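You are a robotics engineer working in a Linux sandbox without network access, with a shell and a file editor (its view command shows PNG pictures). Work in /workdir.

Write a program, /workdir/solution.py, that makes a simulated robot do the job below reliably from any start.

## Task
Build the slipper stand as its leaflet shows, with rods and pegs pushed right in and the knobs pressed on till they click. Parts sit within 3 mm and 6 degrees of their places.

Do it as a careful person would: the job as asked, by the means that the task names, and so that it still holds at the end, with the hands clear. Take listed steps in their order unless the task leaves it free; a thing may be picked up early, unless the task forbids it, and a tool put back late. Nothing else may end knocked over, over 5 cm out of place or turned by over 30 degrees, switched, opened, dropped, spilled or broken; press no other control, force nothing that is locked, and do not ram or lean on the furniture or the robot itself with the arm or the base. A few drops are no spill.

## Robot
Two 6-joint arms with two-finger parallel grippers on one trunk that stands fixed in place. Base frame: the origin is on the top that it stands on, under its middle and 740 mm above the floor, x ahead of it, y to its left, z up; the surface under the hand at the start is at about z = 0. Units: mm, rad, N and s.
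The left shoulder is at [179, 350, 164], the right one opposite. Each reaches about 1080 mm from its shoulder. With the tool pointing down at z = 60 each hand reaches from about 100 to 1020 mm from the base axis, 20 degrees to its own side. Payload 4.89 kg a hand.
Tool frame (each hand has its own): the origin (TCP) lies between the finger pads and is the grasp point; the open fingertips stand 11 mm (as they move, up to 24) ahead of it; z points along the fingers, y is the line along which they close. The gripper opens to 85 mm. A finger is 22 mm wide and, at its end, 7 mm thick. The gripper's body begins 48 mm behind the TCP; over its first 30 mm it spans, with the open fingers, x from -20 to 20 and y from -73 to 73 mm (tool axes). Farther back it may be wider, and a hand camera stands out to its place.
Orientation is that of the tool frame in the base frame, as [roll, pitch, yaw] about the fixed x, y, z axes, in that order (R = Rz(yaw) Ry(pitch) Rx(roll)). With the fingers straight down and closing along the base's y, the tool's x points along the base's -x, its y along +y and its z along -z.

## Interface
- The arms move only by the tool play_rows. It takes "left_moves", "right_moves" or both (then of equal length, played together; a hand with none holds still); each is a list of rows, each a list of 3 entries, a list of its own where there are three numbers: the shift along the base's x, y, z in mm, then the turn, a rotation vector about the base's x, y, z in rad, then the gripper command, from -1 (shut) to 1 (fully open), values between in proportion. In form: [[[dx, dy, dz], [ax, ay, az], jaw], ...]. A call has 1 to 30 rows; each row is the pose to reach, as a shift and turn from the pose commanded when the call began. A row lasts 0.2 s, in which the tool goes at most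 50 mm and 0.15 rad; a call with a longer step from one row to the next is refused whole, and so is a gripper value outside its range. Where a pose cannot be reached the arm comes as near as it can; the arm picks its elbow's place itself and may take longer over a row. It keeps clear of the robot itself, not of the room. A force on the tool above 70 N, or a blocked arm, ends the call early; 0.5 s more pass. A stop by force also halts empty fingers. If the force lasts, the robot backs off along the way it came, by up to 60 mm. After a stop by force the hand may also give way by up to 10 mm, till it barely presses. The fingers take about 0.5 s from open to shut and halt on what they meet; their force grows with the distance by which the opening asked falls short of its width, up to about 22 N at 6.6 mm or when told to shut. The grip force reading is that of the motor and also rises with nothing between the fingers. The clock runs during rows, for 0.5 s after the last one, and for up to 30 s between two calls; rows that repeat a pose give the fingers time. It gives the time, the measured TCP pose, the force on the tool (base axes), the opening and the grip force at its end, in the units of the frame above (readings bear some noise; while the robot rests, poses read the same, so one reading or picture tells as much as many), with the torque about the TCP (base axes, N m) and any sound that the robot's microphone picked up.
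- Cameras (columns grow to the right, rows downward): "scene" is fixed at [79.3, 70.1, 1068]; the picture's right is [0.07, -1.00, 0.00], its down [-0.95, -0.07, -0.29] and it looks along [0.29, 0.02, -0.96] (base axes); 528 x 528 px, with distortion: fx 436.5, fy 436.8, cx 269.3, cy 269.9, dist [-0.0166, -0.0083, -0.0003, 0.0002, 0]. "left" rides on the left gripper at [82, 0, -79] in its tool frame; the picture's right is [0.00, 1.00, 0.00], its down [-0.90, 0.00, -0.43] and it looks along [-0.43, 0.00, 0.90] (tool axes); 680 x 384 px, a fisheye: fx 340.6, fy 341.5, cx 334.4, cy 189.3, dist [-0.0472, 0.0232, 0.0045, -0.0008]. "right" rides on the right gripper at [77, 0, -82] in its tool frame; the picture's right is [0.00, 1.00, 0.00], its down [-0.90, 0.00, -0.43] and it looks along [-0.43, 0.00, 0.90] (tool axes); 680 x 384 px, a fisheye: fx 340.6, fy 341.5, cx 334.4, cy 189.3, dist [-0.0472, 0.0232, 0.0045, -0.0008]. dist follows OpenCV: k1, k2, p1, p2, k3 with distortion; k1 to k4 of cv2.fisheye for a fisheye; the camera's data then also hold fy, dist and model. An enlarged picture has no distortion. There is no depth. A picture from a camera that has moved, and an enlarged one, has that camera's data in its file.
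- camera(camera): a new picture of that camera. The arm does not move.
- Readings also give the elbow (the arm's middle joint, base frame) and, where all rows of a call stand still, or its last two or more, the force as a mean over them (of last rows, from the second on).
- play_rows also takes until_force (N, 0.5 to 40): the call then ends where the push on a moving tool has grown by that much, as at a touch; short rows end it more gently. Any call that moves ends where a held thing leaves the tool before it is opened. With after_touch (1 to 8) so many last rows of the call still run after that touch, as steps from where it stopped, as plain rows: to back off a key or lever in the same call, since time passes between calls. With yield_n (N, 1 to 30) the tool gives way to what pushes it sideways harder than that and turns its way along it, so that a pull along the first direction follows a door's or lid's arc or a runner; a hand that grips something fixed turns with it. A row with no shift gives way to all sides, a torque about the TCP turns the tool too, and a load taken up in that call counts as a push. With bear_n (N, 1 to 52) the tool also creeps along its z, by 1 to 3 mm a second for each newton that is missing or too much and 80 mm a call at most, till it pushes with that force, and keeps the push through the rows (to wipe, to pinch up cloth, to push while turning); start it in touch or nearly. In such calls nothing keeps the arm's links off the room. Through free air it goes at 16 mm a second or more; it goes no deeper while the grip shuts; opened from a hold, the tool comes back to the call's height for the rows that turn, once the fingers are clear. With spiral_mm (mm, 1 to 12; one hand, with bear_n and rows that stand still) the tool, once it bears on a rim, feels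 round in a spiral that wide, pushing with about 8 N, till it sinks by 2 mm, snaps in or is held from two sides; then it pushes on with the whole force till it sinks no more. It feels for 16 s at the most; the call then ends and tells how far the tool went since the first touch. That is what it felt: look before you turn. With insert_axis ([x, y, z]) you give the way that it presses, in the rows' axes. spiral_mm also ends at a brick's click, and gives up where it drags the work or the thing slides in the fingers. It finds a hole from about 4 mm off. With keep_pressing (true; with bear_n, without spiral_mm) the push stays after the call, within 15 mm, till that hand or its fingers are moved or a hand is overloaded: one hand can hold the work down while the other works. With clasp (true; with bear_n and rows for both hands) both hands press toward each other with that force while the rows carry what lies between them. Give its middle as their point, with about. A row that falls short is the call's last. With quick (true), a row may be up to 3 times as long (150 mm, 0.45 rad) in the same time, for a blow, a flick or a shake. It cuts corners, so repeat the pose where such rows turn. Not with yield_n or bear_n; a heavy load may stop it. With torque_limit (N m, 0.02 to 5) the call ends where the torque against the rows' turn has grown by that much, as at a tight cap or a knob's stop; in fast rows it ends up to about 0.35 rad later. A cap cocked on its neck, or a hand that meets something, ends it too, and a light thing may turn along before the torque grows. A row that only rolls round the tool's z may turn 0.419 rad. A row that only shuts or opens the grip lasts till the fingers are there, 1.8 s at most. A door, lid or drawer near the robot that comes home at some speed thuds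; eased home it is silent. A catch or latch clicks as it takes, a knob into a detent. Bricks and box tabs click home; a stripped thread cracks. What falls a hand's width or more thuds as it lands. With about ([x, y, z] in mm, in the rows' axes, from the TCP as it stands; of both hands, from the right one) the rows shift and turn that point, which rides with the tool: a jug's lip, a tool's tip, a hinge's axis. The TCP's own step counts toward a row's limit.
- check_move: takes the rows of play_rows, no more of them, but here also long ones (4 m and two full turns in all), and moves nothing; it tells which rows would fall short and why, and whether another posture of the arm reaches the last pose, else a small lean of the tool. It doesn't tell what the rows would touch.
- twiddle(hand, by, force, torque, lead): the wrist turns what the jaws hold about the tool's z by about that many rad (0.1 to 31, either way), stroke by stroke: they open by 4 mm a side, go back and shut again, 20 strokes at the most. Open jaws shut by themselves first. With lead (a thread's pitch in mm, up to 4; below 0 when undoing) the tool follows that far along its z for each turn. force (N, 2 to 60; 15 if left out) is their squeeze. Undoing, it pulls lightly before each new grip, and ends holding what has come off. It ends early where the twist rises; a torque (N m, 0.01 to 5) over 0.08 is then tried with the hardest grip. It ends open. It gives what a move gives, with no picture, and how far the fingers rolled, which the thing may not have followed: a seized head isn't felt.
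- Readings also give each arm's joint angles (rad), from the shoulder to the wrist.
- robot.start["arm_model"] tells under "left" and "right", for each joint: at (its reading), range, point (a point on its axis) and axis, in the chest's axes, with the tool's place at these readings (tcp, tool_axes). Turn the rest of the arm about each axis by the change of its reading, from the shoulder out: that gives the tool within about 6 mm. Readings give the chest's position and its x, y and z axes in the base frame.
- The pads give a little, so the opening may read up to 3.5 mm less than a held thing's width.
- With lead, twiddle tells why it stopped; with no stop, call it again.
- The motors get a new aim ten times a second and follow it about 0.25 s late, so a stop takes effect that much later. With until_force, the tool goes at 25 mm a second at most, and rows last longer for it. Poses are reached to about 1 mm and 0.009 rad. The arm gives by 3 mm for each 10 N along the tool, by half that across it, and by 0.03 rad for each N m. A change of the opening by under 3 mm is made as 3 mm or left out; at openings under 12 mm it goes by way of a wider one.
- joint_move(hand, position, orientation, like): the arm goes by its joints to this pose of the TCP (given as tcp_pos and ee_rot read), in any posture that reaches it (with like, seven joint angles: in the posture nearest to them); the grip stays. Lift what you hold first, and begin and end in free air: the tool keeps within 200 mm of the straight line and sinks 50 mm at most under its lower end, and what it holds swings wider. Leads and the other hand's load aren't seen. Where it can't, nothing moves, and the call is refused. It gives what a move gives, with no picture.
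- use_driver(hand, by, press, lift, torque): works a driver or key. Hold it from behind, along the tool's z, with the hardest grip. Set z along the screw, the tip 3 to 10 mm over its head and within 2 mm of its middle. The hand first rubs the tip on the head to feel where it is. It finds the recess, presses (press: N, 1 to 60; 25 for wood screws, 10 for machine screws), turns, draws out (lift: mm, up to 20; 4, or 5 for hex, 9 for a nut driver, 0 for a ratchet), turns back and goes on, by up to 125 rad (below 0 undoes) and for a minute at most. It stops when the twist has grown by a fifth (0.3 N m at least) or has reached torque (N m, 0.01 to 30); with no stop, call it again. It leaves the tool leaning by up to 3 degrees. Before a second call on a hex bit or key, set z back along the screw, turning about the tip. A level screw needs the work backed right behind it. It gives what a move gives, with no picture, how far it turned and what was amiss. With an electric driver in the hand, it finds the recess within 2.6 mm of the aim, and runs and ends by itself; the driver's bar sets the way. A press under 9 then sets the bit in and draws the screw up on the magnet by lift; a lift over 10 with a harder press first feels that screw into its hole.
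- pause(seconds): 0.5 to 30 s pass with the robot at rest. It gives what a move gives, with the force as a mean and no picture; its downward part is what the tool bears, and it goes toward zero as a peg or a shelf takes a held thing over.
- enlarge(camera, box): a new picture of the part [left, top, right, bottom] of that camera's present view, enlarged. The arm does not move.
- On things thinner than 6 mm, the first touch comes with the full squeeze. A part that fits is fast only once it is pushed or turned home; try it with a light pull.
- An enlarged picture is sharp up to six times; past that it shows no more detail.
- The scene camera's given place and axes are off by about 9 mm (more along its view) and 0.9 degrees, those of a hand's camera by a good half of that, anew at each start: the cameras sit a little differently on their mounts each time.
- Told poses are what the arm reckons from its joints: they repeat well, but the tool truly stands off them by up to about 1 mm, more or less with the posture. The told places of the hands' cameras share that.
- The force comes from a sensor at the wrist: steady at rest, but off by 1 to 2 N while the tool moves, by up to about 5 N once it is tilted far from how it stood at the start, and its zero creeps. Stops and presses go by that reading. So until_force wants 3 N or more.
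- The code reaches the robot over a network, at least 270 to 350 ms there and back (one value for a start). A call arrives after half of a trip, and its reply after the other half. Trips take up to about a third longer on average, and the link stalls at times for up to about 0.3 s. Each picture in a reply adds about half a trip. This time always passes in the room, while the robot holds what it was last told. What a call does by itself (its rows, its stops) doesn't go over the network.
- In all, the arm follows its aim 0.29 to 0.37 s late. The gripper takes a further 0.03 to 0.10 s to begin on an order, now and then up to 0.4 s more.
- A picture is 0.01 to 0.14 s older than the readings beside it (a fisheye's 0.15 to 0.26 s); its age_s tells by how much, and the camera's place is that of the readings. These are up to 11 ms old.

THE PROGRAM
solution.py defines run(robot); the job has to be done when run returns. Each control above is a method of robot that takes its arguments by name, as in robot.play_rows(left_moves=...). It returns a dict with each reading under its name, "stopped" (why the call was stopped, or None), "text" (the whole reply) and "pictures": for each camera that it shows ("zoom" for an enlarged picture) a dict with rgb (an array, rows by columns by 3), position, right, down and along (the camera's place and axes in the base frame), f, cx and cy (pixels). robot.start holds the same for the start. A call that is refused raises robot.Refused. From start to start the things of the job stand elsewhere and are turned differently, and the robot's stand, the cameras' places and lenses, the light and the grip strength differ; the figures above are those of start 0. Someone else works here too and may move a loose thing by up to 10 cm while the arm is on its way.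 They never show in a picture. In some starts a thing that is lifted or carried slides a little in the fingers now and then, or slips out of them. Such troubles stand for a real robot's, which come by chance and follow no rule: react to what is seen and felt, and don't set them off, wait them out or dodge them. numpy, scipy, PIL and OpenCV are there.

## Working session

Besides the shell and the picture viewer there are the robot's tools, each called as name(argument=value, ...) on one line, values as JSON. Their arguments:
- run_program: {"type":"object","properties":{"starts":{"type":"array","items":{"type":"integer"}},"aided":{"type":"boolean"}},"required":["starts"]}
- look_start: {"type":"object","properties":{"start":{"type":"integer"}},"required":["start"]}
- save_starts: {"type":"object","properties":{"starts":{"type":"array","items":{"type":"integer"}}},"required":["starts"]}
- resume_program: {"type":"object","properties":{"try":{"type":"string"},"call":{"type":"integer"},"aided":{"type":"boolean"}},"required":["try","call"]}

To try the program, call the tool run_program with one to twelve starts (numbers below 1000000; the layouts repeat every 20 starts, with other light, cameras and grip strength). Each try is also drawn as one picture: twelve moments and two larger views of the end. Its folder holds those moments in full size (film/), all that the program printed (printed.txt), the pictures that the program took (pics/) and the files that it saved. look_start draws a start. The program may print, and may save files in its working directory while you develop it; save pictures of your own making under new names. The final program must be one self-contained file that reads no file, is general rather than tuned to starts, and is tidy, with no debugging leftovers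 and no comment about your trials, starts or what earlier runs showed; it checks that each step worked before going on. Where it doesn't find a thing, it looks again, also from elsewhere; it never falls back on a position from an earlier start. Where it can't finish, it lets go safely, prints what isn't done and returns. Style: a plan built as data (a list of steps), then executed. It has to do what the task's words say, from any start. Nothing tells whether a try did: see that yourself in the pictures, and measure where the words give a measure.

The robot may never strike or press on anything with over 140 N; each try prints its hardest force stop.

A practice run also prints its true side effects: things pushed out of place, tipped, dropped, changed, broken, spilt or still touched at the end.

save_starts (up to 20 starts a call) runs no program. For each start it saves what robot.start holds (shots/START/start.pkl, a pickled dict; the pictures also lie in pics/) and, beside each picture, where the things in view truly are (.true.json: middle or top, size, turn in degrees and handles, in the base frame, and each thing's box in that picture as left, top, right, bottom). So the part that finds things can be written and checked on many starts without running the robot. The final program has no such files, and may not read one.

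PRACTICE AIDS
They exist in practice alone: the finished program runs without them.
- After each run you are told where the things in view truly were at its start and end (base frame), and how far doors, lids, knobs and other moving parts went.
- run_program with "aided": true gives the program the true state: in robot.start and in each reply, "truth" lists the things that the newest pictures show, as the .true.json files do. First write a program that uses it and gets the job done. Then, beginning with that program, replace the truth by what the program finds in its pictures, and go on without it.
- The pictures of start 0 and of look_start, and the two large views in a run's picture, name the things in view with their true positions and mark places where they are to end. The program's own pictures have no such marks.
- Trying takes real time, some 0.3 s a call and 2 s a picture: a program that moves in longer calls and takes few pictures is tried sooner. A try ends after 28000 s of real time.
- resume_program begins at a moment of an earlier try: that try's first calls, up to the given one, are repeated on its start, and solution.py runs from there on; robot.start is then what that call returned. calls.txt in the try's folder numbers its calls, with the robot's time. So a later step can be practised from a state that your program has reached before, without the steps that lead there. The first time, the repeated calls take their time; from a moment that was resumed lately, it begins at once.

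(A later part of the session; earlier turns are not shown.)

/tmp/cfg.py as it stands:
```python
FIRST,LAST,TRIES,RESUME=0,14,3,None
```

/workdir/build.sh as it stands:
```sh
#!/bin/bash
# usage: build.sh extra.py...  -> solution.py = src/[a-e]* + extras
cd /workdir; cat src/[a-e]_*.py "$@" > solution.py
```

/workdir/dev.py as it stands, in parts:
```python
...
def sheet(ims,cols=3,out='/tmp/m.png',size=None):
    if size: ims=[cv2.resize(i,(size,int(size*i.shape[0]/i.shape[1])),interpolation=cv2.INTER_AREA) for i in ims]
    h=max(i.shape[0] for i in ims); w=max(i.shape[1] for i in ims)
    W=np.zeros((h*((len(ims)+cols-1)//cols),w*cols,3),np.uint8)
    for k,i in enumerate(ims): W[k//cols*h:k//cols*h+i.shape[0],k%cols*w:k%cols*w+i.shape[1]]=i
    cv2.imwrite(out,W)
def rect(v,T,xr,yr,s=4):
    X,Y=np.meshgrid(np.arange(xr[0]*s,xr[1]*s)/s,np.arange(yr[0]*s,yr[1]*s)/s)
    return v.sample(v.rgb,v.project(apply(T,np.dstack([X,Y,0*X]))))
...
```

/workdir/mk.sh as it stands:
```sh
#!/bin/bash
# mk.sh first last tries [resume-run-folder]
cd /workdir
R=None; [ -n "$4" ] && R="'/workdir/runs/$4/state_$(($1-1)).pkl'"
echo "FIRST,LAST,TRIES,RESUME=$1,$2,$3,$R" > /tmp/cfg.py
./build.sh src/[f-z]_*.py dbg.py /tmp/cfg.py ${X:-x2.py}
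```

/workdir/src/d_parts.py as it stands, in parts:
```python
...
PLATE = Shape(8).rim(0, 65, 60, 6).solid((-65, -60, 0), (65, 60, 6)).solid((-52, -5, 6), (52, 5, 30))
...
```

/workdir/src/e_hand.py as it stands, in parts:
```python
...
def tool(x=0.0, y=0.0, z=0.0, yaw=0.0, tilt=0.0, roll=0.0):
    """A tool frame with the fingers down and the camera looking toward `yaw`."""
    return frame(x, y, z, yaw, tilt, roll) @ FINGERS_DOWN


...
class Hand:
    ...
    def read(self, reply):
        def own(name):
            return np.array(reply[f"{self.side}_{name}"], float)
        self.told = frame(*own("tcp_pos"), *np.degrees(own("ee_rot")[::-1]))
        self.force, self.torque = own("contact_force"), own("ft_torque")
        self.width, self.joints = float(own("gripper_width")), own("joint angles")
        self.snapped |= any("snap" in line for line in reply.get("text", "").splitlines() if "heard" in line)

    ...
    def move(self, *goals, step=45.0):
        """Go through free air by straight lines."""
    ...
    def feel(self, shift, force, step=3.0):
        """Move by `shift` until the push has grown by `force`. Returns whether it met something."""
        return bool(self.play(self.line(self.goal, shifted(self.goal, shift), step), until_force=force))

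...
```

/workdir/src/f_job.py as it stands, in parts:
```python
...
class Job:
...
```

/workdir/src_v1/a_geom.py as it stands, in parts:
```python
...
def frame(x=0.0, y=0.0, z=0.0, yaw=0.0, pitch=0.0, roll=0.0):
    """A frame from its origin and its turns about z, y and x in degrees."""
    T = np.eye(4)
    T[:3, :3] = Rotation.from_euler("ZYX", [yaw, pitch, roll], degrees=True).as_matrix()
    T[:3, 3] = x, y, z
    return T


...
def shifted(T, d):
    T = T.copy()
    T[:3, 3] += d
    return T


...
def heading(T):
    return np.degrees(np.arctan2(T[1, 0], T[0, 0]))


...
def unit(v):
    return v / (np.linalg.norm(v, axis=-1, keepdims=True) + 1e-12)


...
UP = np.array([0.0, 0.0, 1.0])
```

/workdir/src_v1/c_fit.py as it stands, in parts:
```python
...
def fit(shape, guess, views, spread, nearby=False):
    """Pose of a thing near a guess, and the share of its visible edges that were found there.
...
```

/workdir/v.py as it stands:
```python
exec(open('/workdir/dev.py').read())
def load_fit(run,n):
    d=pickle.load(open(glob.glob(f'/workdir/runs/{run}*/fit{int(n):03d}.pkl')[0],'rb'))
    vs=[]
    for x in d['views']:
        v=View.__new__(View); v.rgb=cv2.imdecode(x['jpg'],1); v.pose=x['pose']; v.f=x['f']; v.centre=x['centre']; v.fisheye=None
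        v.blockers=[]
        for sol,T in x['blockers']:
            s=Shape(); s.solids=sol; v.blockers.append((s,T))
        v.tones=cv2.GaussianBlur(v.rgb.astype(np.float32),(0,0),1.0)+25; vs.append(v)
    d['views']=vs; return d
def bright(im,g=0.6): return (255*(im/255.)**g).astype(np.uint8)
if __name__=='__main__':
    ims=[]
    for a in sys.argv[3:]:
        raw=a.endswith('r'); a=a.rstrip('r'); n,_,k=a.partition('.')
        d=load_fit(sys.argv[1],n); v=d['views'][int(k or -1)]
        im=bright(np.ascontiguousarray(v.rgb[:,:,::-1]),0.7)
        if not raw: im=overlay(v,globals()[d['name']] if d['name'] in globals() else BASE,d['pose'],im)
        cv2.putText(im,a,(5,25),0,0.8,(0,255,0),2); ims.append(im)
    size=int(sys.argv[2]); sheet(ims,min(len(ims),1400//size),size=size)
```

run_program(starts=[1,2,3,14])

```text
start 1: the program ran to its end; ended at 782 s after 470 calls; force stops 0; side effects: none; picture: runs/023_start1/film.png
truly, at the start (base frame, mm): slipper stand base middle [236.0, 58.0, 12.0], turned -25.0 degrees; heel plate middle [409.0, 282.0, 20.0], turned -87.0 degrees; cross rail middle [424.0, -205.0, 19.0], turned -72.0 degrees; slipper sign middle [487.0, -224.0, 22.0], turned -87.0 degrees; side board middle [394.0, 454.0, 86.0], turned -87.0 degrees; brass rod middle [310.0, -297.0, 22.0], turned 3.0 degrees; locking peg middle [285.0, 255.0, 22.0], turned -176.0 degrees; side board middle [397.0, 394.0, 86.0], turned -87.0 degrees; brass rod middle [355.0, -294.0, 22.0], turned 3.0 degrees; locking peg middle [495.0, -364.0, 22.0], turned -169.0 degrees; rod knob middle [277.0, 417.0, 22.0], turned 4.0 degrees; rod knob middle [281.0, 347.0, 22.0], turned 4.0 degrees; slipper stand leaflet middle [605.0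, 38.0, 133.0], turned -87.0 degrees; rod tray middle [402.0, -289.0, 10.0], turned -87.0 degrees; board tray middle [365.0, 340.0, 11.0], turned -87.0 degrees
truly, at the end (base frame, mm): slipper stand base middle [402.0, 24.0, 12.0], turned -90.0 degrees; heel plate middle [402.0, 24.0, 33.0], turned -90.0 degrees; cross rail middle [401.0, 24.0, 141.0], turned -90.0 degrees; slipper sign middle [487.0, -224.0, 22.0], turned -87.0 degrees; side board middle [402.0, 105.0, 88.0], turned -90.0 degrees; brass rod middle [347.0, 21.0, 115.0], turned 0.0 degrees; locking peg middle [403.0, 114.0, 152.0], turned 0.0 degrees; side board middle [401.0, -57.0, 88.0], turned -91.0 degrees; brass rod middle [455.0, 21.0, 115.0], turned 0.0 degrees; locking peg middle [401.0, -67.0, 152.0], turned 0.0 degrees; rod knob middle [348.0, 124.0, 115.0], turned 2.0 degrees; rod knob middle [456.0, 124.0, 115.0], turned 179.0 degrees; slipper stand leaflet middle [605.0, 38.0, 133.0], turned -87.0 degrees; rod tray middle [402.0, -289.0, 10.0], turned -87.0 degrees; board tray middle [362.0, 340.0, 11.0], turned -86.0 degrees
1] M [-0.02, -0.06, 0.01] w 0.0 
   #461 r n4 {'until_force': 4} [401.5, -109.1, 169.1] F [-0.1, 0.2, 0.8] M [-0.02, -0.04, 0.01] w 0.0 
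prop (132.0 -0.4 169.1|y-0.1 p-0.3 r-180.0)
   #462 l n2  [403.6, 168.3, 194.6] F [0.2, 0.3, 0.7] M [-0.03, 0.01, 0.02] w 0.0 
   #463 l n5 {'until_force': 5} [404.0, 168.2, 169.4] F [0.9, 0.4, 0.2] M [-0.04, 0.13, 0.01] w 0.0 
   #464 l n5 {'until_force': 4} [403.8, 156.2, 169.8] F [1.4, 0.1, 0.0] M [-0.02, 0.18, 0.01] w 0.0 
prop (-131.1 0.4 169.8|y-179.7 p-0.1 r180.0)
   #465 l n3  [403.8, 155.1, 169.7] F [1.2, 0.4, 0.2] M [-0.06, 0.16, 0.02] w 0.0 
sq -1.0 0.4 -130.0 True
   #466 l n3  [403.8, 155.1, 169.7] F [0.9, 0.5, 0.3] M [-0.08, 0.12, 0.02] w 0.0 
   #467 l n3  [403.7, 165.2, 239.7] F [0.3, -0.3, -0.8] M [0.06, 0.05, -0.02] w 0.0 
   #468 r n3  [401.4, -119.3, 238.9] F [-0.2, -0.1, 0.6] M [0.01, -0.01, -0.02] w 0.0 
TROUBLE a peg is not right in
                                                                                                                                                                                                                                                                                                                                                                                                                                                                                                                                                                                                                                                                                                                                                                                                                                                                                                                                                                                                                                                                                                                                                                                                                                                                                                                                                                                                                                                                                                                                                            
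['12:a peg is not right in', '12:a peg is not right in', '12:a peg is not right in', 'GAVE UP']

start 2: the program ran to its end; ended at 790 s after 462 calls; force stops 0; side effects: stand peg1 is still touched; picture: runs/023_start2/film.png
truly, at the start (base frame, mm): slipper stand base middle [200.0, 41.0, 12.0], turned 100.0 degrees; heel plate middle [459.0, 282.0, 20.0], turned -97.0 degrees; cross rail middle [371.0, -282.0, 20.0], turned -97.0 degrees; slipper sign middle [448.0, -230.0, 22.0], turned -97.0 degrees; side board middle [473.0, 453.0, 86.0], turned -97.0 degrees; brass rod middle [261.0, -272.0, 22.0], turned -7.0 degrees; locking peg middle [332.0, 276.0, 22.0], turned 174.0 degrees; side board middle [466.0, 393.0, 86.0], turned -97.0 degrees; brass rod middle [306.0, -277.0, 22.0], turned -7.0 degrees; locking peg middle [432.0, -370.0, 22.0], turned -178.0 degrees; rod knob middle [352.0, 438.0, 22.0], turned -6.0 degrees; rod knob middle [344.0, 368.0, 22.0], turned -6.0 degrees; slipper stand leaflet middle [610.0, 8.0, 133.0], turned -97.0 degrees; rod tray middle [353.0, -280.0, 10.0], turned -97.0 degrees; board tray middle [426.0, 346.0, 11.0], turned -97.0 degrees
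truly, at the end (base frame, mm): slipper stand base middle [384.0, 40.0, 12.0], turned -90.0 degrees; heel plate middle [385.0, 39.0, 33.0], turned -90.0 degrees; cross rail middle [384.0, 40.0, 141.0], turned -90.0 degrees; slipper sign middle [447.0, -231.0, 22.0], turned -97.0 degrees; side board middle [385.0, 121.0, 88.0], turned -90.0 degrees; brass rod middle [439.0, 37.0, 115.0], turned 180.0 degrees; locking peg middle [333.0, 276.0, 22.0], turned 173.0 degrees; side board middle [384.0, -41.0, 88.0], turned -90.0 degrees; brass rod middle [331.0, 38.0, 115.0], turned -1.0 degrees; locking peg middle [382.0, -112.0, 148.0], turned -179.0 degrees; rod knob middle [332.0, 141.0, 115.0], turned 0.0 degrees; rod knob middle [440.0, 140.0, 115.0], turned 0.0 degrees; rod tray middle [352.0, -280.0, 10.0], turned -97.0 degrees; slipper stand leaflet middle [610.0, 8.0, 133.0], turned -97.0 degrees; board tray middle [426.0, 346.0, 11.0], turned -97.0 degrees
4] w 14.9 
   fit249 PEG~ (381.1 -93.7 148.4|y-89.7 p0.3 r-0.6) 1.00
load (-20.2 -0.1 22.5|y-0.1 p-0.9 r-179.8) 1.0
   #455 r n2  [381.2, -110.3, 171.5] F [0.1, 0.2, -0.6] M [-0.03, 0.0, 0.03] w 14.9 
   fit250 PEG~ (380.3 -90.2 148.9|y-89.7 p0.3 r-0.4) 1.00
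load (-20.2 -0.1 22.5|y-0.1 p-0.8 r-179.8) 1.0
   #457 r n2 {'until_force': 6} [381.8, -104.5, 171.4] F [0.2, 0.0, -0.3] M [-0.05, 0.02, 0.01] w 14.9 
lined (119.9 -2.9 148.7|y0.3 p0.3 r-0.4) [ 89.91  -3.02 148.84]
   #458 r n4 {'until_force': 5} [382.0, -101.0, 171.2] F [-0.1, -1.7, -0.3] M [-0.09, 0.0, 0.03] w 14.9 stopped in row 3 (right hand): TOUCH
part (116.4 -2.7 148.5|y0.3 p0.3 r-0.4) 26.4
   #459 r n3 {'until_force': 15} [382.0, -113.4, 171.2] F [0.2, 0.7, -0.9] M [-0.09, 0.02, 0.03] w 14.9 
TROUBLE the peg does not go in
   #462 r n4 {'until_force': 15} [381.6, -131.9, 171.1] F [0.0, 0.7, -0.5] M [-0.1, 0.01, 0.02] w 14.9 
                                                                                                                                                                                                                                                                                                                                                                                                                                                                                                                                                                                                                                                                                                                                                                                                                                                                                                                                                                                                                                                                                                                                                                                                                                                                                                                                                                                                                                                                                                                                                            
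['10:the peg does not go in', '10:the peg does not go in', '10:the peg does not go in', 'GAVE UP']

start 3: the program ran to its end; ended at 773 s after 449 calls; force stops 0; side effects: none; picture: runs/023_start3/film.png
truly, at the start (base frame, mm): slipper stand base middle [260.0, 59.0, 12.0], turned -166.0 degrees; heel plate middle [379.0, 336.0, 20.0], turned -88.0 degrees; cross rail middle [374.0, -235.0, 20.0], turned -88.0 degrees; slipper sign middle [443.0, -173.0, 22.0], turned -88.0 degrees; side board middle [369.0, 507.0, 86.0], turned -88.0 degrees; brass rod middle [264.0, -241.0, 22.0], turned 2.0 degrees; locking peg middle [255.0, 312.0, 22.0], turned -178.0 degrees; side board middle [371.0, 447.0, 86.0], turned -88.0 degrees; brass rod middle [309.0, -239.0, 22.0], turned 2.0 degrees; locking peg middle [447.0, -313.0, 22.0], turned -170.0 degrees; rod knob middle [251.0, 475.0, 22.0], turned 2.0 degrees; rod knob middle [253.0, 404.0, 22.0], turned 2.0 degrees; slipper stand leaflet middle [569.0, 86.0, 133.0], turned -88.0 degrees; rod tray middle [356.0, -235.0, 10.0], turned -88.0 degrees; board tray middle [337.0, 394.0, 11.0], turned -88.0 degrees
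truly, at the end (base frame, mm): slipper stand base middle [360.0, 81.0, 12.0], turned -87.0 degrees; heel plate middle [360.0, 81.0, 33.0], turned -86.0 degrees; cross rail middle [360.0, 82.0, 141.0], turned -87.0 degrees; slipper sign middle [443.0, -173.0, 22.0], turned -88.0 degrees; side board middle [355.0, 162.0, 88.0], turned -87.0 degrees; brass rod middle [306.0, 76.0, 115.0], turned -177.0 degrees; locking peg middle [356.0, 172.0, 152.0], turned 2.0 degrees; side board middle [363.0, 1.0, 88.0], turned -87.0 degrees; brass rod middle [414.0, 81.0, 115.0], turned 3.0 degrees; locking peg middle [363.0, -8.0, 152.0], turned -177.0 degrees; rod knob middle [301.0, 178.0, 115.0], turned -178.0 degrees; rod knob middle [409.0, 184.0, 115.0], turned -177.0 degrees; slipper stand leaflet middle [569.0, 86.0, 133.0], turned -88.0 degrees; rod tray middle [356.0, -235.0, 10.0], turned -88.0 degrees; board tray middle [329.0, 394.0, 11.0], turned -88.0 degrees
0.2, 0.1] M [-0.02, -0.07, 0.02] w 0.0 
   #440 r n4 {'until_force': 4} [366.5, -48.4, 169.8] F [0.0, -0.8, 0.2] M [0.08, -0.02, 0.01] w 0.0 
prop (131.4 -0.2 169.8|y-0.2 p-0.1 r179.8)
   #441 l n2  [352.1, 223.6, 194.5] F [0.1, -0.1, 0.4] M [0.03, 0.0, 0.01] w 0.0 
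   #442 l n5 {'until_force': 5} [351.9, 224.4, 169.8] F [0.2, 0.1, 0.3] M [0.0, 0.03, 0.01] w 0.0 
   #443 l n5 {'until_force': 4} [352.8, 212.4, 169.5] F [0.0, 1.5, -0.3] M [0.0, 0.01, 0.01] w 0.0 
prop (-131.2 0.9 169.5|y179.9 p-0.3 r-179.8)
   #444 l n3  [352.8, 212.2, 169.5] F [-0.3, 4.4, 0.3] M [-0.01, 0.04, 0.01] w 0.0 
sq -0.4 4.1 -131.0 True
   #445 l n3  [353.6, 212.1, 169.5] F [-0.4, 1.0, 0.0] M [-0.02, 0.0, -0.01] w 0.0 
   #446 l n3  [353.1, 222.5, 239.5] F [-0.1, 0.2, -0.3] M [0.02, -0.01, 0.0] w 0.0 
   #447 r n3  [366.7, -59.4, 240.2] F [-0.4, 0.3, -0.3] M [-0.03, -0.06, 0.01] w 0.0 
TROUBLE a peg is not right in
                                                                                                                                                                                                                                                                                                                                                                                                                                                                                                                                                                                                                                                                                                                                                                                                                                                                                                                                                                                                                                                                                                                                                                                                                                                                                                                                                                                                                                                                                                                                                            
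['12:a peg is not right in', '12:a peg is not right in', '12:a peg is not right in', 'GAVE UP']

start 14: the program ran to its end; ended at 215 s after 121 calls; force stops 0; side effects: none; picture: runs/023_start14/film.png
truly, at the start (base frame, mm): slipper stand base middle [186.0, -14.0, 12.0], turned -102.0 degrees; heel plate middle [313.0, 254.0, 20.0], turned -90.0 degrees; cross rail middle [319.0, -295.0, 19.0], turned 90.0 degrees; slipper sign middle [361.0, -256.0, 22.0], turned -90.0 degrees; side board middle [307.0, 427.0, 86.0], turned -90.0 degrees; brass rod middle [180.0, -318.0, 22.0], turned 0.0 degrees; locking peg middle [188.0, 234.0, 22.0], turned -179.0 degrees; side board middle [307.0, 366.0, 86.0], turned -90.0 degrees; brass rod middle [225.0, -318.0, 22.0], turned 0.0 degrees; locking peg middle [361.0, -396.0, 22.0], turned -172.0 degrees; rod knob middle [188.0, 397.0, 22.0], turned 0.0 degrees; rod knob middle [188.0, 327.0, 22.0], turned 0.0 degrees; slipper stand leaflet middle [495.0, 0.0, 133.0], turned -90.0 degrees; rod tray middle [273.0, -316.0, 10.0], turned -90.0 degrees
truly, at the end (base frame, mm): slipper stand base middle [282.0, 3.0, 12.0], turned -91.0 degrees; heel plate middle [282.0, 3.0, 33.0], turned -90.0 degrees; cross rail middle [319.0, -295.0, 19.0], turned 90.0 degrees; slipper sign middle [361.0, -256.0, 22.0], turned -90.0 degrees; side board middle [307.0, 427.0, 86.0], turned -90.0 degrees; brass rod middle [180.0, -318.0, 22.0], turned 0.0 degrees; locking peg middle [188.0, 234.0, 22.0], turned -180.0 degrees; side board middle [281.0, -78.0, 88.0], turned -91.0 degrees; brass rod middle [225.0, -318.0, 22.0], turned 0.0 degrees; locking peg middle [361.0, -396.0, 22.0], turned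 -172.0 degrees; rod knob middle [188.0, 397.0, 22.0], turned 0.0 degrees; rod knob middle [188.0, 327.0, 22.0], turned 0.0 degrees; rod tray middle [273.0, -316.0, 10.0], turned -90.0 degrees; board tray middle [272.0, 315.0, 11.0], turned -90.0 degrees; slipper stand leaflet middle [495.0, 0.0, 133.0], turned -90.0 degrees
, (0.6, '(175.5 339.5 22.0|y0.0 p0.0 r0.0)'), (0.45, '(298.5 168.5 22.0|y90.4 p0.0 r0.0)'), (0.44, '(378.0 306.5 22.0|y0.0 p0.0 r0.0)')]
TROUBLE the side board is out of reach
=== step 3 left side board
   #112 l n1  [337.2, 322.5, 418.7] F [0.4, -0.8, -0.1] M [0.09, 0.06, -0.01] w 85.2 
found side board [(0.77, '(309.0 425.0 22.0|y90.4 p0.0 r0.0)'), (0.6, '(175.5 339.5 22.0|y0.0 p0.0 r0.0)'), (0.45, '(300.0 167.0 22.0|y90.4 p0.0 r0.0)'), (0.44, '(174.0 429.5 22.0|y2.0 p0.0 r0.0)')]
TROUBLE the side board is out of reach
=== step 3 left side board
   #117 l n1  [337.2, 322.5, 418.7] F [0.3, -0.7, -0.3] M [0.07, 0.04, -0.01] w 85.2 
found side board [(0.78, '(309.0 425.0 22.0|y90.4 p0.0 r0.0)'), (0.59, '(175.5 338.0 22.0|y0.0 p0.0 r0.0)'), (0.46, '(298.5 167.0 22.0|y90.4 p0.0 r0.0)'), (0.44, '(378.0 306.5 22.0|y0.0 p0.0 r0.0)')]
TROUBLE the side board is out of reach
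                                                                                                                                                                                                                                                                                                                                                                                                                                                                                                                                                                                                                                                                                                                                                                                                                                                                                                                                                                                                                                                                                                                                                                                                                                                                                                                                                                                                                                                                                                                                                            
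['3:the side board is out of reach', '3:the side board is out of reach', '3:the side board is out of reach', 'GAVE UP']
```

```bash
cd /workdir; for s in 1 2 3 14; do echo "--- $s"; grep -E "TROUBLE|heard|spiral|left the tool|^label|^cal" runs/023_start$s/printed.txt | cut -c1-170 | sed -E 's/F \[.*\] M \[[^]]*\]//'; done; awk '/=== step 9/{f=1} /TROUBLE/{f=0} f' runs/023_start2/printed.txt | grep -vE "^   #" | awk '/STATE 9/{c=1} {print}' | cut -c1-150 | head -42
```

```text
--- 1
cal right [0.26 1.11 3.83] [-0.01 -0.3   0.46 -0.21  0.09] [236.75  56.87 155.09] 0.19064258552572635
label 0.4165144
label 0.39454007
cal left [-1.83 -4.08 -4.58] [-0.43  0.58 -0.04 -0.05  0.01] [403.53  25.51 -90.45] 0.17662582161466792
   #85 l n5 {'bear_n': 10, 'spiral_mm': 3} [404.5, 24.8, 51.7]  w 9.9 the left tool went since the first touch: [1.5, -0.5, -0.2] 
spiral (0.9 1.5 21.7|y-0.1 p0.5 r-0.3) 3.7
   #92 l n5 {'bear_n': 10, 'spiral_mm': 3} [402.2, 25.8, 50.8]  w 9.9 the left tool went since the first touch: [-1.7, -0.4, -4.1] 
spiral (3.2 -1.8 18.4|y-0.0 p-0.9 r0.1) 0.4
   #139 l n5 {'bear_n': 10, 'spiral_mm': 3} [402.6, 108.0, 161.4]  w 26.0 the left tool went since the first touch: [-1.7, -0.2, -14.
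spiral (-80.8 -2.2 24.6|y-0.0 p-0.4 r-0.2) 0.6
   #284 l n3  [456.7, 125.7, 137.6]  w 22.1 heard: snap
   #334 l n3  [348.1, 126.5, 137.4]  w 22.1 heard: snap
TROUBLE a peg is not right in
TROUBLE a peg is not right in
TROUBLE a peg is not right in
--- 2
cal right [-2.    6.07 -0.01] [ 0.03  0.13 -0.3   0.06  0.01] [199.64  40.5   99.59] 0.13627758642112994
label 0.010821104
label 0.43203998
cal left [-0.36  1.23  1.71] [-0.18 -0.35 -0.17 -0.01 -0.03] [386.56  34.35 -89.42] 0.14710852019403794
   #119 l n5 {'bear_n': 10, 'spiral_mm': 3} [386.9, -48.9, 161.5]  w 25.9 the left tool went since the first touch: [-0.3, -0.7, -1
spiral (81.3 -1.1 24.2|y0.1 p0.0 r-0.3) 0.2
   #143 l n5 {'bear_n': 10, 'spiral_mm': 3} [385.1, 114.0, 161.9]  w 25.9 the left tool went since the first touch: [-1.1, 0.1, 
spiral (-79.3 -0.3 24.6|y0.0 p-0.6 r0.1) 0.6
   #299 l n3  [440.0, 137.3, 136.0]  w 21.6 heard: snap
   #337 l n3  [332.1, 137.8, 136.3]  w 21.6 heard: snap
   #379 r n5 {'bear_n': 10, 'spiral_mm': 3} [382.9, 35.9, 159.8]  w 44.3 the right tool went since the first touch: [-1.1, 1.3, 0
spiral (-0.5 -0.8 134.8|y-3.5 p-0.3 r0.6) 0.8
TROUBLE the peg does not go in
TROUBLE the peg does not go in
TROUBLE the peg does not go in
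--- 3
cal right [ 0.25  3.25 -4.75] [ 0.13 -0.06  0.15  0.21 -0.09] [260.46  60.62  14.3 ] 0.12962143029638107
label 0.36546707
label 0.4388194
cal left [ 1.19 -0.38  4.68] [-0.07  0.22 -0.1   0.15 -0.11] [361.3   77.78 -87.78] 0.15694958984573731
   #86 l n5 {'bear_n': 10, 'spiral_mm': 3} [359.5, 80.8, 49.7]  w 10.5 the left tool went since the first touch: [-2.0, 3.5, -1.1
spiral (-3.2 -0.9 17.0|y2.0 p0.3 r-0.1) -1.0
   #110 l n5 {'bear_n': 10, 'spiral_mm': 3} [363.2, -0.8, 158.3]  w 26.0 the left tool went since the first touch: [0.5, -1.8, -16.2] 
spiral (82.0 1.9 23.6|y-0.3 p0.3 r0.3) -0.4
   #275 l n3  [408.8, 186.9, 136.4]  w 22.0 heard: snap
   #312 l n3  [300.3, 180.9, 137.1]  w 21.7 heard: snap
TROUBLE a peg is not right in
TROUBLE a peg is not right in
TROUBLE a peg is not right in
--- 14
cal right [4.24 1.79 9.38] [ 0.02 -0.55  0.37 -0.15  0.02] [186.54 -15.87  78.05] 0.1429532996987921
label 0.38738108
label 0.42337632
cal left [-1.91  3.9   4.64] [ 0.14 -0.37  0.04  0.01  0.01] [282.66   3.73 -90.56] 0.13605871772269
   #102 l n5 {'bear_n': 10, 'spiral_mm': 3} [280.4, -76.3, 161.7]  w 26.0 the left tool went since the first touch: [-1.6, 0.7, -0
spiral (81.5 -1.6 23.8|y0.3 p-0.2 r0.2) -0.2
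TROUBLE the side board is out of reach
TROUBLE the side board is out of reach
TROUBLE the side board is out of reach
=== step 9 cross rail
found cross rail [(0.85, '(370.0 -282.0 13.0|y84.3 p0.0 r0.0)')]
   fit222 RAIL (370.8 -282.1 13.0|y-96.6 p-0.1 r-0.0) 0.96
   fit223 RAIL (370.9 -282.1 12.9|y-96.6 p-0.1 r0.0) 0.96
width 44.0 force [-0.6  0.5  3.9]
width 44.0 force [ 0.2  0.1 -1.8] [0.   0.01 0.02]
   fit224 RAIL~ (369.8 -281.7 42.3|y-96.5 p0.1 r-0.0) 0.93
load (-0.2 -0.4 25.0|y0.2 p-0.1 r179.9) 0.93
   fit225 RAIL~ (382.7 35.2 199.4|y-89.8 p-0.4 r-0.1) 0.92
load (-0.2 -0.3 25.2|y0.1 p0.0 r179.9) 0.92
   fit226 RAIL~ (383.0 35.1 178.4|y-90.1 p0.0 r0.1) 0.92
load (-0.2 -0.4 25.0|y0.1 p0.1 r179.9) 0.92
lined (0.8 -0.9 171.9|y-0.0 p0.1 r0.1) [  0.78  -0.94 171.91]
part (0.7 -0.5 166.5|y-0.0 p0.1 r0.1) 32.5
spiral (-0.5 -0.8 134.8|y-3.5 p-0.3 r0.6) 0.8
   fit227 BASE~ (384.4 35.4 -0.0|y-90.0 p-0.0 r0.0) 0.94
   fit228 RAIL~ (384.7 35.1 133.7|y-89.7 p0.1 r-0.2) 0.94
is cross rail (0.3 0.3 -0.3|y0.2 p0.1 r-0.2) 0.94
STATE 9 after call 383
=== step 10 right peg
found peg [(0.76, '(431.5 -369.5 22.3|y-94.1 p0.0 r0.0)')]
   fit229 PEG (431.2 -369.8 22.3|y-96.5 p-0.0 r0.0) 0.93
   fit230 PEG (431.3 -370.0 22.8|y-96.4 p-0.2 r0.0) 0.95
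width 15.1 force [ 4.1 -0.5  4.7]
width 14.9 force [ 0.  -0.2 -1.1] [0.04 0.   0.  ]
   fit231 PEG~ (427.8 -369.4 49.7|y-96.2 p-0.2 r-0.4) 0.49
   fit232 PEG (427.5 -368.9 49.1|y-96.0 p0.2 r-0.4) 0.98
load (-20.1 -0.4 22.0|y-0.1 p-0.2 r-179.8) 0.98
   fit233 PEG~ (380.1 -111.0 148.6|y-90.0 p0.0 r-0.5) 1.00
load (-20.0 -0.2 22.3|y-0.0 p-0.2 r-179.8) 1.0
   fit234 PEG~ (380.5 -90.0 148.7|y-89.7 p0.2 r-0.3) 1.00
load (-20.1 -0.1 22.4|y-0.0 p-0.2 r-179.8) 1.0
lined (120.3 -2.8 149.1|y0.4 p0.2 r-0.4) [ 90.26  -3.02 149.19]
part (119.6 -3.0 149.0|y0.4 p0.2 r-0.4) 29.6
   fit235 PEG~ (381.2 -93.4 149.1|y-89.6 p0.5 r-0.4) 1.00
load (-20.0 -0.1 22.3|y-0.1 p-0.5 r-179.8) 1.0
   fit236 PEG~ (380.2 -90.7 149.0|y-89.7 p0.4 r-0.7) 1.00
load (-20.1 -0.1 22.4|y-0.1 p-0.5 r-179.8) 1.0
lined (120.1 -2.5 148.9|y0.4 p0.4 r-0.7) [ 90.06  -2.75 149.12]
part (119.0 -2.6 149.0|y0.4 p0.4 r-0.7) 29.0
   fit237 PEG~ (381.1 -93.4 148.7|y-89.6 p-0.0 r-0.5) 1.00
load (-20.1 -0.1 22.4|y-0.1 p-0.5 r-179.8) 1.0
```

```bash
cd /workdir; for s in 1 3; do awk '/=== step 1 /{f=1} /STATE 1/{f=0} f' runs/023_start$s/printed.txt | tail -n +14 | sed -E 's/M \[[^]]*\]//' | cut -c1-170 | head -24; echo; done; for s in 1 2 3 14; do grep -E "^lined" runs/023_start$s/printed.txt | sed -E 's/.*\) //' | tr -d '\n' | tr -s ' '; echo; done
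```

```text
   fit066 PLATE~ (410.6 281.9 35.6|y-86.6 p-0.5 r0.1) 0.77
   fit067 PLATE (411.6 281.7 37.9|y-86.6 p-0.2 r0.2) 0.89
load (0.2 -0.9 30.0|y0.1 p0.1 r-180.0) 0.89
   #79 l n14  [402.3, 25.1, 84.8] F [0.1, -0.7, -0.9]  w 9.9 
   fit068 PLATE~ (404.4 23.8 54.0|y-90.7 p0.3 r0.0) 0.72
   fit069 PLATE (403.4 23.5 51.8|y-90.7 p2.9 r-0.1) 0.60
load (0.3 -1.0 30.2|y0.3 p-0.2 r-180.0) 0.72
   fit070 BASE~ (403.2 23.4 0.0|y-90.2 p-0.0 r-0.0) 0.95
   #81 l n2  [402.1, 26.1, 63.3] F [0.0, -0.6, -0.7]  w 9.9 
   fit071 PLATE~ (404.5 24.3 33.2|y-90.3 p0.7 r-0.1) 0.81
   fit072 PLATE (403.4 24.8 31.2|y-90.6 p1.9 r-0.2) 0.77
load (0.1 -1.0 30.0|y0.3 p-0.9 r-180.0) 0.81
   fit073 BASE~ (403.5 23.1 0.1|y-90.3 p-0.0 r-0.0) 0.95
   #83 l n2 {'until_force': 6} [403.3, 25.7, 57.4] F [0.1, -0.3, -0.6]  w 9.9 
lined (-0.1 0.4 27.4|y-0.1 p0.6 r-0.1) [-0.11  0.41 27.4 ]
   #84 l n3 {'until_force': 5} [403.0, 25.2, 51.8] F [0.9, -0.9, 0.8]  w 9.9 stopped in row 3 (left hand): TOUCH
part (0.3 0.1 21.8|y-0.1 p0.8 r-0.0) 3.8
   #85 l n5 {'bear_n': 10, 'spiral_mm': 3} [404.5, 24.8, 51.7] F [0.1, -0.5, 1.1]  w 9.9 the left tool went since the first touch: [1.5, -0.5, -0.2] / stopped in row 5 (l
spiral (0.9 1.5 21.7|y-0.1 p0.5 r-0.3) 3.7
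   #86 l n3 {'until_force': 15} [403.7, 24.9, 65.4] F [0.3, -0.5, -1.7]  w 9.9 
   fit074 PLATE~ (405.7 22.9 35.2|y-90.4 p0.9 r-0.3) 0.75
   fit075 PLATE (404.5 20.7 32.9|y-90.5 p1.6 r-0.5) 0.77
load (-0.0 -1.0 30.2|y0.2 p-1.3 r-180.0) 0.75
   fit076 BASE~ (403.5 23.0 0.0|y-90.2 p-0.0 r-0.0) 0.96

   fit066 PLATE~ (378.6 337.2 34.1|y-88.3 p-0.6 r-0.1) 0.89
load (0.1 -0.3 33.3|y-0.1 p0.5 r-179.9) 0.89
   #80 l n14  [360.5, 77.5, 87.5] F [-0.2, 0.0, -0.7]  w 9.9 
   fit067 PLATE~ (361.7 80.4 54.2|y-88.0 p0.2 r-0.2) 0.94
load (0.1 -0.5 33.0|y0.0 p0.3 r-179.8) 0.94
   fit068 BASE~ (363.1 79.6 0.1|y-87.6 p-0.0 r-0.0) 0.95
   #82 l n2  [360.9, 77.7, 66.2] F [-0.3, 0.0, -0.6]  w 9.9 
   fit069 PLATE~ (361.8 80.0 33.3|y-87.6 p0.1 r-0.2) 0.86
load (0.1 -0.7 32.7|y0.1 p0.0 r-179.8) 0.86
   fit070 BASE~ (363.0 79.4 -0.1|y-87.7 p-0.0 r-0.0) 0.93
   #84 l n2 {'until_force': 6} [360.8, 77.8, 59.6] F [-0.2, 0.2, -0.6]  w 9.9 
lined (-0.1 0.3 26.9|y0.1 p0.2 r-0.1) [-0.08  0.33 26.93]
   #85 l n2 {'until_force': 5} [361.5, 77.7, 54.5] F [3.2, 0.3, -2.1]  w 9.9 stopped in row 2 (left hand): TOUCH
part (0.1 1.2 21.8|y-0.1 p0.1 r0.2) 3.8
   #86 l n5 {'bear_n': 10, 'spiral_mm': 3} [359.5, 80.8, 49.7] F [1.3, 1.4, 7.5]  w 10.5 the left tool went since the first touch: [-2.0, 3.5, -1.1]
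spiral (-3.2 -0.9 17.0|y2.0 p0.3 r-0.1) -1.0
   #87 l n3  [359.5, 80.7, 49.7] F [-0.4, 0.1, 0.4]  w 40.3 
   #88 l n2  [358.8, 81.2, 106.9] F [-0.1, 0.1, -0.5]  w 40.3 
   #89 l n17  [316.4, 76.3, 299.9] F [-0.6, 0.0, -0.6]  w 85.2 
   fit071 BASE~ (361.8 78.4 -0.2|y-87.5 p0.0 r-0.0) 0.14
   fit072 BASE (360.3 82.8 -0.1|y-87.1 p0.0 r-0.0) 1.00
   fit073 PLATE~ (360.0 82.1 19.5|y-86.6 p-0.0 r0.1) 0.85
is heel plate (0.6 -0.3 1.5|y0.4 p-0.0 r0.1) 0.85

[-0.11 0.41 27.4 ][ 0.38 -1.05 26.34][80.35 -0.59 26.98][-81.65 0.06 26.88][ 89.51 53.8 115.99][-72.19 53.34 115.64][ 90.48 -54.54 116.04][-72.14 -54.09 116.44][-105.6 53.9 115.69][-105.71 -53.74 115.93][-105.96 -53.84 115.77][ 0.91 -0.23 169.79][ 90.64 -0.09 152.49][-90.46 0.2 153.49]
[-0.28 0.14 27.3 ][80.34 0.1 27.41][-81.67 -0.03 26.98][ 89.24 52.78 116.32][-72.66 53.26 116.11][ 89.9 -53.78 118.37][-71.95 -54.85 117.38][-71.19 -54.91 119.06][-106.24 53.34 116.43][-105.93 -53.78 115.61][ 0.78 -0.94 171.91][ 90.26 -3.02 149.19][ 90.06 -2.75 149.12][ 90.06 -2.86 149.2 ][ 90. -2.75 149.05][ 89.52 -2.73 148.68][ 89.92 -2.92 149.01][ 90.06 -2.84 148.68][ 90.56 -3.17 148.88][ 89.91 -3.02 148.84]
[-0.08 0.33 26.93][80.61 -0.72 24.05][-81.52 0.57 26.74][ 90.67 53.24 115.79][-71.42 53.92 115.42][ 90.5 -54.76 115.61][-71.21 -53.94 116.14][-105.81 53.9 115.82][-106.14 -53.75 116.3 ][ 0.55 0.05 170.37][ 90.46 0.53 152.93][-89.92 -0.07 152.71]
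[-0.15 -0.29 27.07][81.26 0.49 27.28]
```

```bash
cd /workdir; cat > x4.py <<'E'
def run(robot):
    job=Job(robot); h=job.right; rng=np.random.default_rng(1)
    def res(tag): print(tag,(h.told[:3,3]-h.aim[:3,3]).round(2),(1000*Rotation.from_matrix(h.told[:3,:3]@h.aim[:3,:3].T).as_rotvec()).round(0))
    home=tool(380,-250,330,90)
    h.move(home); res('long')
    print([k for k in robot.pause(seconds=0.5)])
    for L in (100,30,6,3):
        for k in range(3):
            h.move(shifted(home,unit(rng.normal(size=3))*L)); res('m%d'%L); h.move(home); res('  back')
    for k in range(3):
        h.feel(np.r_[rng.normal(size=2)*0.5,-6],6,5); res('feel')
    # spoil the sync, then joint_move
    for k in range(3):
        T=h.told
        r=robot.joint_move(hand='right',position=T[:3,3].tolist(),orientation=Rotation.from_matrix(T[:3,:3]).as_euler('xyz').tolist(),like=h.joints.tolist())
        t0=r['t']; h.read(r); h.aim=T; res('jm'); print(r['text'][:100].replace('\n',' / '))
        for j in range(3):
            h.move(shifted(home,unit(rng.normal(size=3))*40)); res('  after')
E
X=x4.py ./mk.sh 0 0 1; python v.py 023_start3 690 69 70
```

```text
(no output)
```

run_program(starts=[2])

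```text
start 2: the program ran to its end; ended at 58 s after 41 calls; force stops 0; side effects: none; picture: runs/024_start2/film.png
truly, at the start (base frame, mm): slipper stand base middle [200.0, 41.0, 12.0], turned 100.0 degrees; heel plate middle [459.0, 282.0, 20.0], turned -97.0 degrees; cross rail middle [371.0, -282.0, 20.0], turned -97.0 degrees; slipper sign middle [448.0, -230.0, 22.0], turned -97.0 degrees; side board middle [473.0, 453.0, 86.0], turned -97.0 degrees; brass rod middle [261.0, -272.0, 22.0], turned -7.0 degrees; locking peg middle [332.0, 276.0, 22.0], turned 174.0 degrees; side board middle [466.0, 393.0, 86.0], turned -97.0 degrees; brass rod middle [306.0, -277.0, 22.0], turned -7.0 degrees; locking peg middle [432.0, -370.0, 22.0], turned -178.0 degrees; rod knob middle [352.0, 438.0, 22.0], turned -6.0 degrees; rod knob middle [344.0, 368.0, 22.0], turned -6.0 degrees; slipper stand leaflet middle [610.0, 8.0, 133.0], turned -97.0 degrees; rod tray middle [353.0, -280.0, 10.0], turned -97.0 degrees; board tray middle [426.0, 346.0, 11.0], turned -97.0 degrees
truly, at the end (base frame, mm): slipper stand base middle [200.0, 41.0, 12.0], turned 100.0 degrees; heel plate middle [459.0, 282.0, 20.0], turned -97.0 degrees; cross rail middle [371.0, -282.0, 20.0], turned -97.0 degrees; slipper sign middle [448.0, -230.0, 22.0], turned -97.0 degrees; side board middle [473.0, 453.0, 86.0], turned -97.0 degrees; brass rod middle [261.0, -272.0, 22.0], turned -7.0 degrees; locking peg middle [332.0, 276.0, 22.0], turned 174.0 degrees; side board middle [466.0, 393.0, 86.0], turned -97.0 degrees; brass rod middle [306.0, -277.0, 22.0], turned -7.0 degrees; locking peg middle [432.0, -370.0, 22.0], turned -178.0 degrees; rod knob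 middle [352.0, 438.0, 22.0], turned -6.0 degrees; rod knob middle [344.0, 368.0, 22.0], turned -6.0 degrees; slipper stand leaflet middle [610.0, 8.0, 133.0], turned -97.0 degrees; rod tray middle [353.0, -280.0, 10.0], turned -97.0 degrees; board tray middle [426.0, 346.0, 11.0], turned -97.0 degrees
long [0.1 0.1 0.2] [ 2. -2. -0.]
['stopped', 'text', 't', 'left_tcp_pos', 'left_ee_rot', 'left_contact_force', 'left_mean force', 'left_ft_torque', 'left_gripper_width', 'left_finger_force', 'left_joint angles', 'left_elbow', 'right_tcp_pos', 'right_ee_rot', 'right_contact_force', 'right_mean force', 'right_ft_torque', 'right_gripper_width', 'right_finger_force', 'right_joint angles', 'right_elbow', 'chest position', 'chest axes', 'pictures']
m100 [-0.35  0.37 -0.36] [-2.  0. -1.]
  back [0.1 0.5 0. ] [ 5. -2. -2.]
m100 [-0.34 -0.42  0.12] [-0. -4. -2.]
  back [-0.2 -0.2  0.3] [ 3.  2. -1.]
m100 [-0.46  0.09 -0.05] [-0. -3. -2.]
  back [-0.3 -0.1 -0.3] [ 4.  2. -2.]
m30 [-0.3   0.13  0.11] [ 2. -2. -2.]
  back [ 0.  -0.5 -0.1] [ 2. -1. -2.]
m30 [-0.12  0.46 -0.64] [ 2. -2. -2.]
  back [-0.5  0.3 -0.4] [ 2. -1. -2.]
m30 [-0.41 -0.08  0.24] [ 2.  2. -2.]
  back [ 0.  -0.3 -0.1] [ 2. -2. -1.]
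m6 [-0.1  -0.53 -0.26] [ 2. -2. -1.]
  back [ 0.1 -0.5 -0.1] [ 2. -0. -1.]
m6 [-0.61  0.03 -0.43] [ 2. -0. -1.]
  back [-0.1 -0.3 -0.3] [ 2. -0. -1.]
m6 [ 0.02  0.03 -0.08] [ 2. -2. -1.]
  back [-0.2 -0.4 -0.4] [ 2. -0. -1.]
m3 [-0.27 -0.13  0.25] [ 2. -0. -1.]
  back [ 0.1 -0.4  0.4] [ 2. -0. -1.]
m3 [-0.22  0.08  0.07] [ 2. -0. -1.]
  back [ 0.  -0.2  0.3] [ 2. -0. -1.]
m3 [-0.03 -0.26 -0.69] [ 2. -0. -1.]
  back [-0.1 -0.1  0.2] [ 2. -0. -1.]
feel [-0.24 -0.08 -0.2 ] [ 2. -0. -1.]
feel [-0.23 -0.13 -0.4 ] [ 2. -0. -1.]
feel [-0.31 -0.29  0.1 ] [ 2. -0. -1.]
jm [-0.1  0.   0.1] [0. 0. 0.]
t: 42.7 / left_tcp_pos: [544.2, 135.9, 308.1] / left_ee_rot: [3.142, 0.0, -3.141] / left_contact_force: [-
  after [-0.07  0.17 -0.27] [ 3. -2. -1.]
  after [ 0.2  -0.26  0.31] [-0. -0. -1.]
  after [-0.65  0.01  0.02] [-0. -2. -1.]
jm [ 0.1 -0.1  0. ] [2. 1. 0.]
t: 48.1 / left_tcp_pos: [544.2, 135.9, 308.1] / left_ee_rot: [3.142, 0.0, -3.141] / left_contact_force: [0
  after [0.72 0.05 0.02] [ 2. -2. -1.]
  after [-0.18 -0.18 -0.33] [ 3. -0. -1.]
  after [ 0.32 -0.01 -0.15] [ 3. -0. -1.]
jm [0.  0.1 0. ] [-1.  0.  0.]
t: 53.4 / left_tcp_pos: [544.2, 136.0, 308.1] / left_ee_rot: [3.142, 0.0, -3.141] / left_contact_force: [-
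  after [-0.42 -0.09 -0.41] [-0. -0. -1.]
  after [-0.74 -0.05 -0.37] [ 2. -4. -1.]
  after [-0.05  0.1  -0.17] [ 2. -0. -1.]
```

```bash
cd /workdir; cat runs/024*/printed.txt | cut -c1-400
```

```text
long [0.1 0.1 0.2] [ 2. -2. -0.]
['stopped', 'text', 't', 'left_tcp_pos', 'left_ee_rot', 'left_contact_force', 'left_mean force', 'left_ft_torque', 'left_gripper_width', 'left_finger_force', 'left_joint angles', 'left_elbow', 'right_tcp_pos', 'right_ee_rot', 'right_contact_force', 'right_mean force', 'right_ft_torque', 'right_gripper_width', 'right_finger_force', 'right_joint angles', 'right_elbow', 'chest position', 'chest axes'
m100 [-0.35  0.37 -0.36] [-2.  0. -1.]
  back [0.1 0.5 0. ] [ 5. -2. -2.]
m100 [-0.34 -0.42  0.12] [-0. -4. -2.]
  back [-0.2 -0.2  0.3] [ 3.  2. -1.]
m100 [-0.46  0.09 -0.05] [-0. -3. -2.]
  back [-0.3 -0.1 -0.3] [ 4.  2. -2.]
m30 [-0.3   0.13  0.11] [ 2. -2. -2.]
  back [ 0.  -0.5 -0.1] [ 2. -1. -2.]
m30 [-0.12  0.46 -0.64] [ 2. -2. -2.]
  back [-0.5  0.3 -0.4] [ 2. -1. -2.]
m30 [-0.41 -0.08  0.24] [ 2.  2. -2.]
  back [ 0.  -0.3 -0.1] [ 2. -2. -1.]
m6 [-0.1  -0.53 -0.26] [ 2. -2. -1.]
  back [ 0.1 -0.5 -0.1] [ 2. -0. -1.]
m6 [-0.61  0.03 -0.43] [ 2. -0. -1.]
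  back [-0.1 -0.3 -0.3] [ 2. -0. -1.]
m6 [ 0.02  0.03 -0.08] [ 2. -2. -1.]
  back [-0.2 -0.4 -0.4] [ 2. -0. -1.]
m3 [-0.27 -0.13  0.25] [ 2. -0. -1.]
  back [ 0.1 -0.4  0.4] [ 2. -0. -1.]
m3 [-0.22  0.08  0.07] [ 2. -0. -1.]
  back [ 0.  -0.2  0.3] [ 2. -0. -1.]
m3 [-0.03 -0.26 -0.69] [ 2. -0. -1.]
  back [-0.1 -0.1  0.2] [ 2. -0. -1.]
feel [-0.24 -0.08 -0.2 ] [ 2. -0. -1.]
feel [-0.23 -0.13 -0.4 ] [ 2. -0. -1.]
feel [-0.31 -0.29  0.1 ] [ 2. -0. -1.]
jm [-0.1  0.   0.1] [0. 0. 0.]
t: 42.7 / left_tcp_pos: [544.2, 135.9, 308.1] / left_ee_rot: [3.142, 0.0, -3.141] / left_contact_force: [-
  after [-0.07  0.17 -0.27] [ 3. -2. -1.]
  after [ 0.2  -0.26  0.31] [-0. -0. -1.]
  after [-0.65  0.01  0.02] [-0. -2. -1.]
jm [ 0.1 -0.1  0. ] [2. 1. 0.]
t: 48.1 / left_tcp_pos: [544.2, 135.9, 308.1] / left_ee_rot: [3.142, 0.0, -3.141] / left_contact_force: [0
  after [0.72 0.05 0.02] [ 2. -2. -1.]
  after [-0.18 -0.18 -0.33] [ 3. -0. -1.]
  after [ 0.32 -0.01 -0.15] [ 3. -0. -1.]
jm [0.  0.1 0. ] [-1.  0.  0.]
t: 53.4 / left_tcp_pos: [544.2, 136.0, 308.1] / left_ee_rot: [3.142, 0.0, -3.141] / left_contact_force: [-
  after [-0.42 -0.09 -0.41] [-0. -0. -1.]
  after [-0.74 -0.05 -0.37] [ 2. -4. -1.]
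  after [-0.05  0.1  -0.17] [ 2. -0. -1.]
```

View /tmp/m.png

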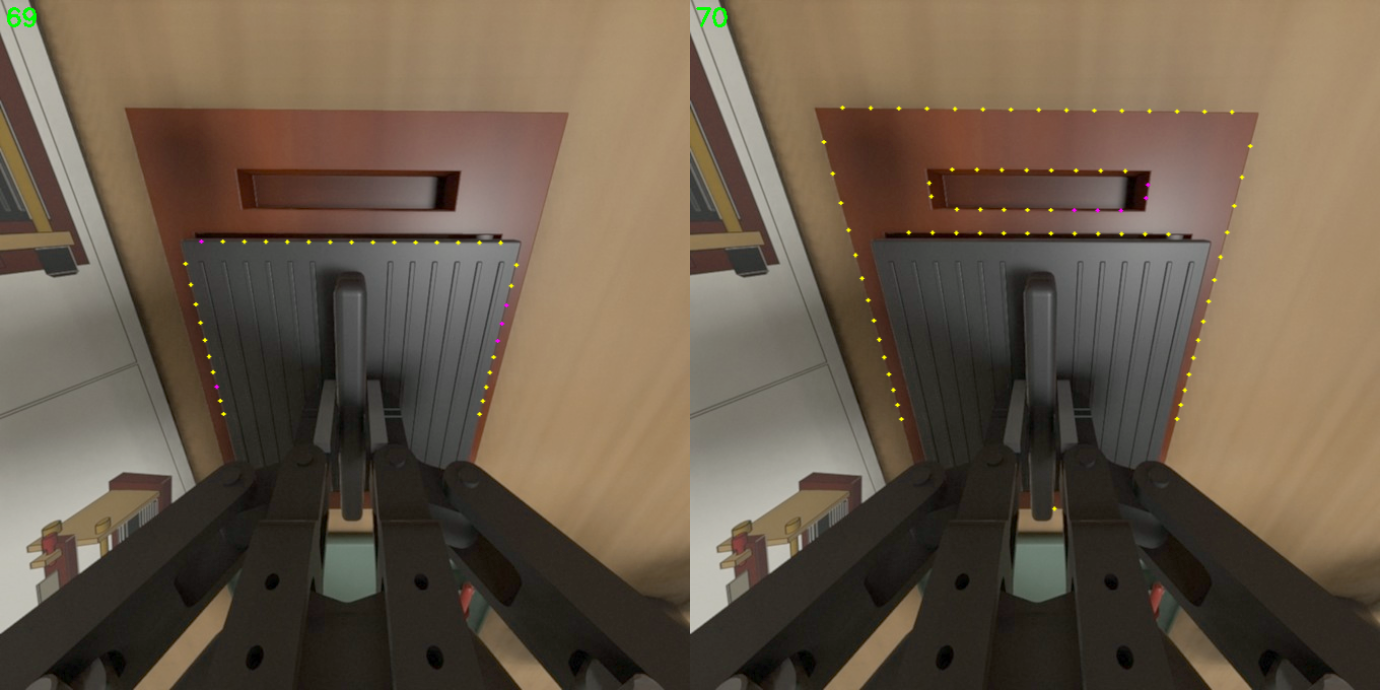

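```bash
cd /workdir; cat > /tmp/t.py <<'E'
exec(open('/workdir/v.py').read().split("if __name__")[0])
import re
ims=[]
for run in ('023_start1','023_start2','023_start3','023_start14','021'):
    txt=open(glob.glob(f'/workdir/runs/{run}*/printed.txt')[0]).read()
    ns=[int(n) for n in re.findall(r'fit(\d+) PLATE ',txt)]
    d=load_fit(run,ns[1])
    out=[]
    for z in (-2,0,2,4):
        p,sh=fit(PLATE,shifted(d['pose'],UP*z),d['views'],(1.5,1.5,2,.2,.2,.5),nearby=True); out.append('%.1f:%.2f'%(p[2,3],sh))
    print(run,out)
    v=d['views'][1]; P=frame(*d['pose'][:2,3],5,heading(d['pose']))
    ims.append(bright(rect(v,P@frame(z=6),(45,75),(40,70),9)[:,:,::-1],.6))
sheet(ims,5)
E
python /tmp/t.py
```

```text
023_start1 ['4.5:0.81', '5.1:0.93', '5.1:0.94', '8.9:0.44']
023_start2 ['4.5:0.81', '4.8:0.83', '5.2:0.84', '8.7:0.49']
023_start3 ['4.8:0.97', '5.0:0.95', '5.0:0.96', '7.9:0.40']
023_start14 ['4.5:0.81', '5.1:0.93', '5.1:0.94', '8.9:0.44']
021 ['4.9:0.93', '5.1:0.92', '5.2:0.92', '8.5:0.43']
```

View /tmp/m.png

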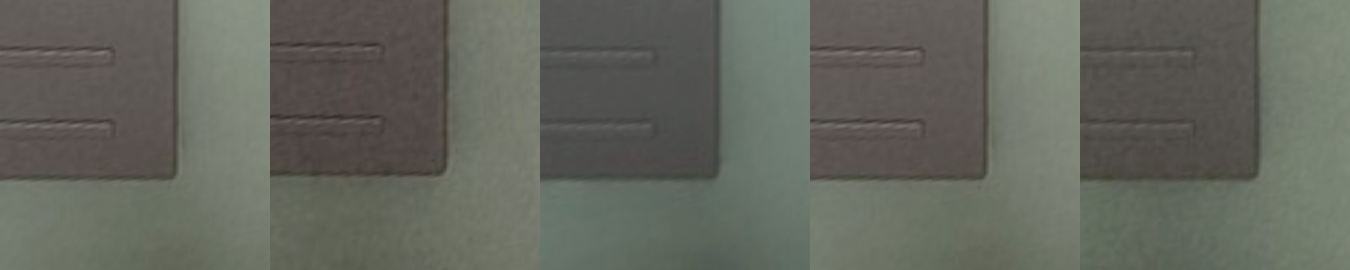

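```bash
cd /workdir; sed -i "s#glob.glob(f'/workdir/runs/{run}\*/fit{int(n):03d}.pkl')\[0\]#sorted(glob.glob(f'/workdir/runs/{run}*/fit{int(n):03d}.pkl'))[0]#" v.py; python v.py 023_start1 460 66 67 71
```

```text
(no output)
```

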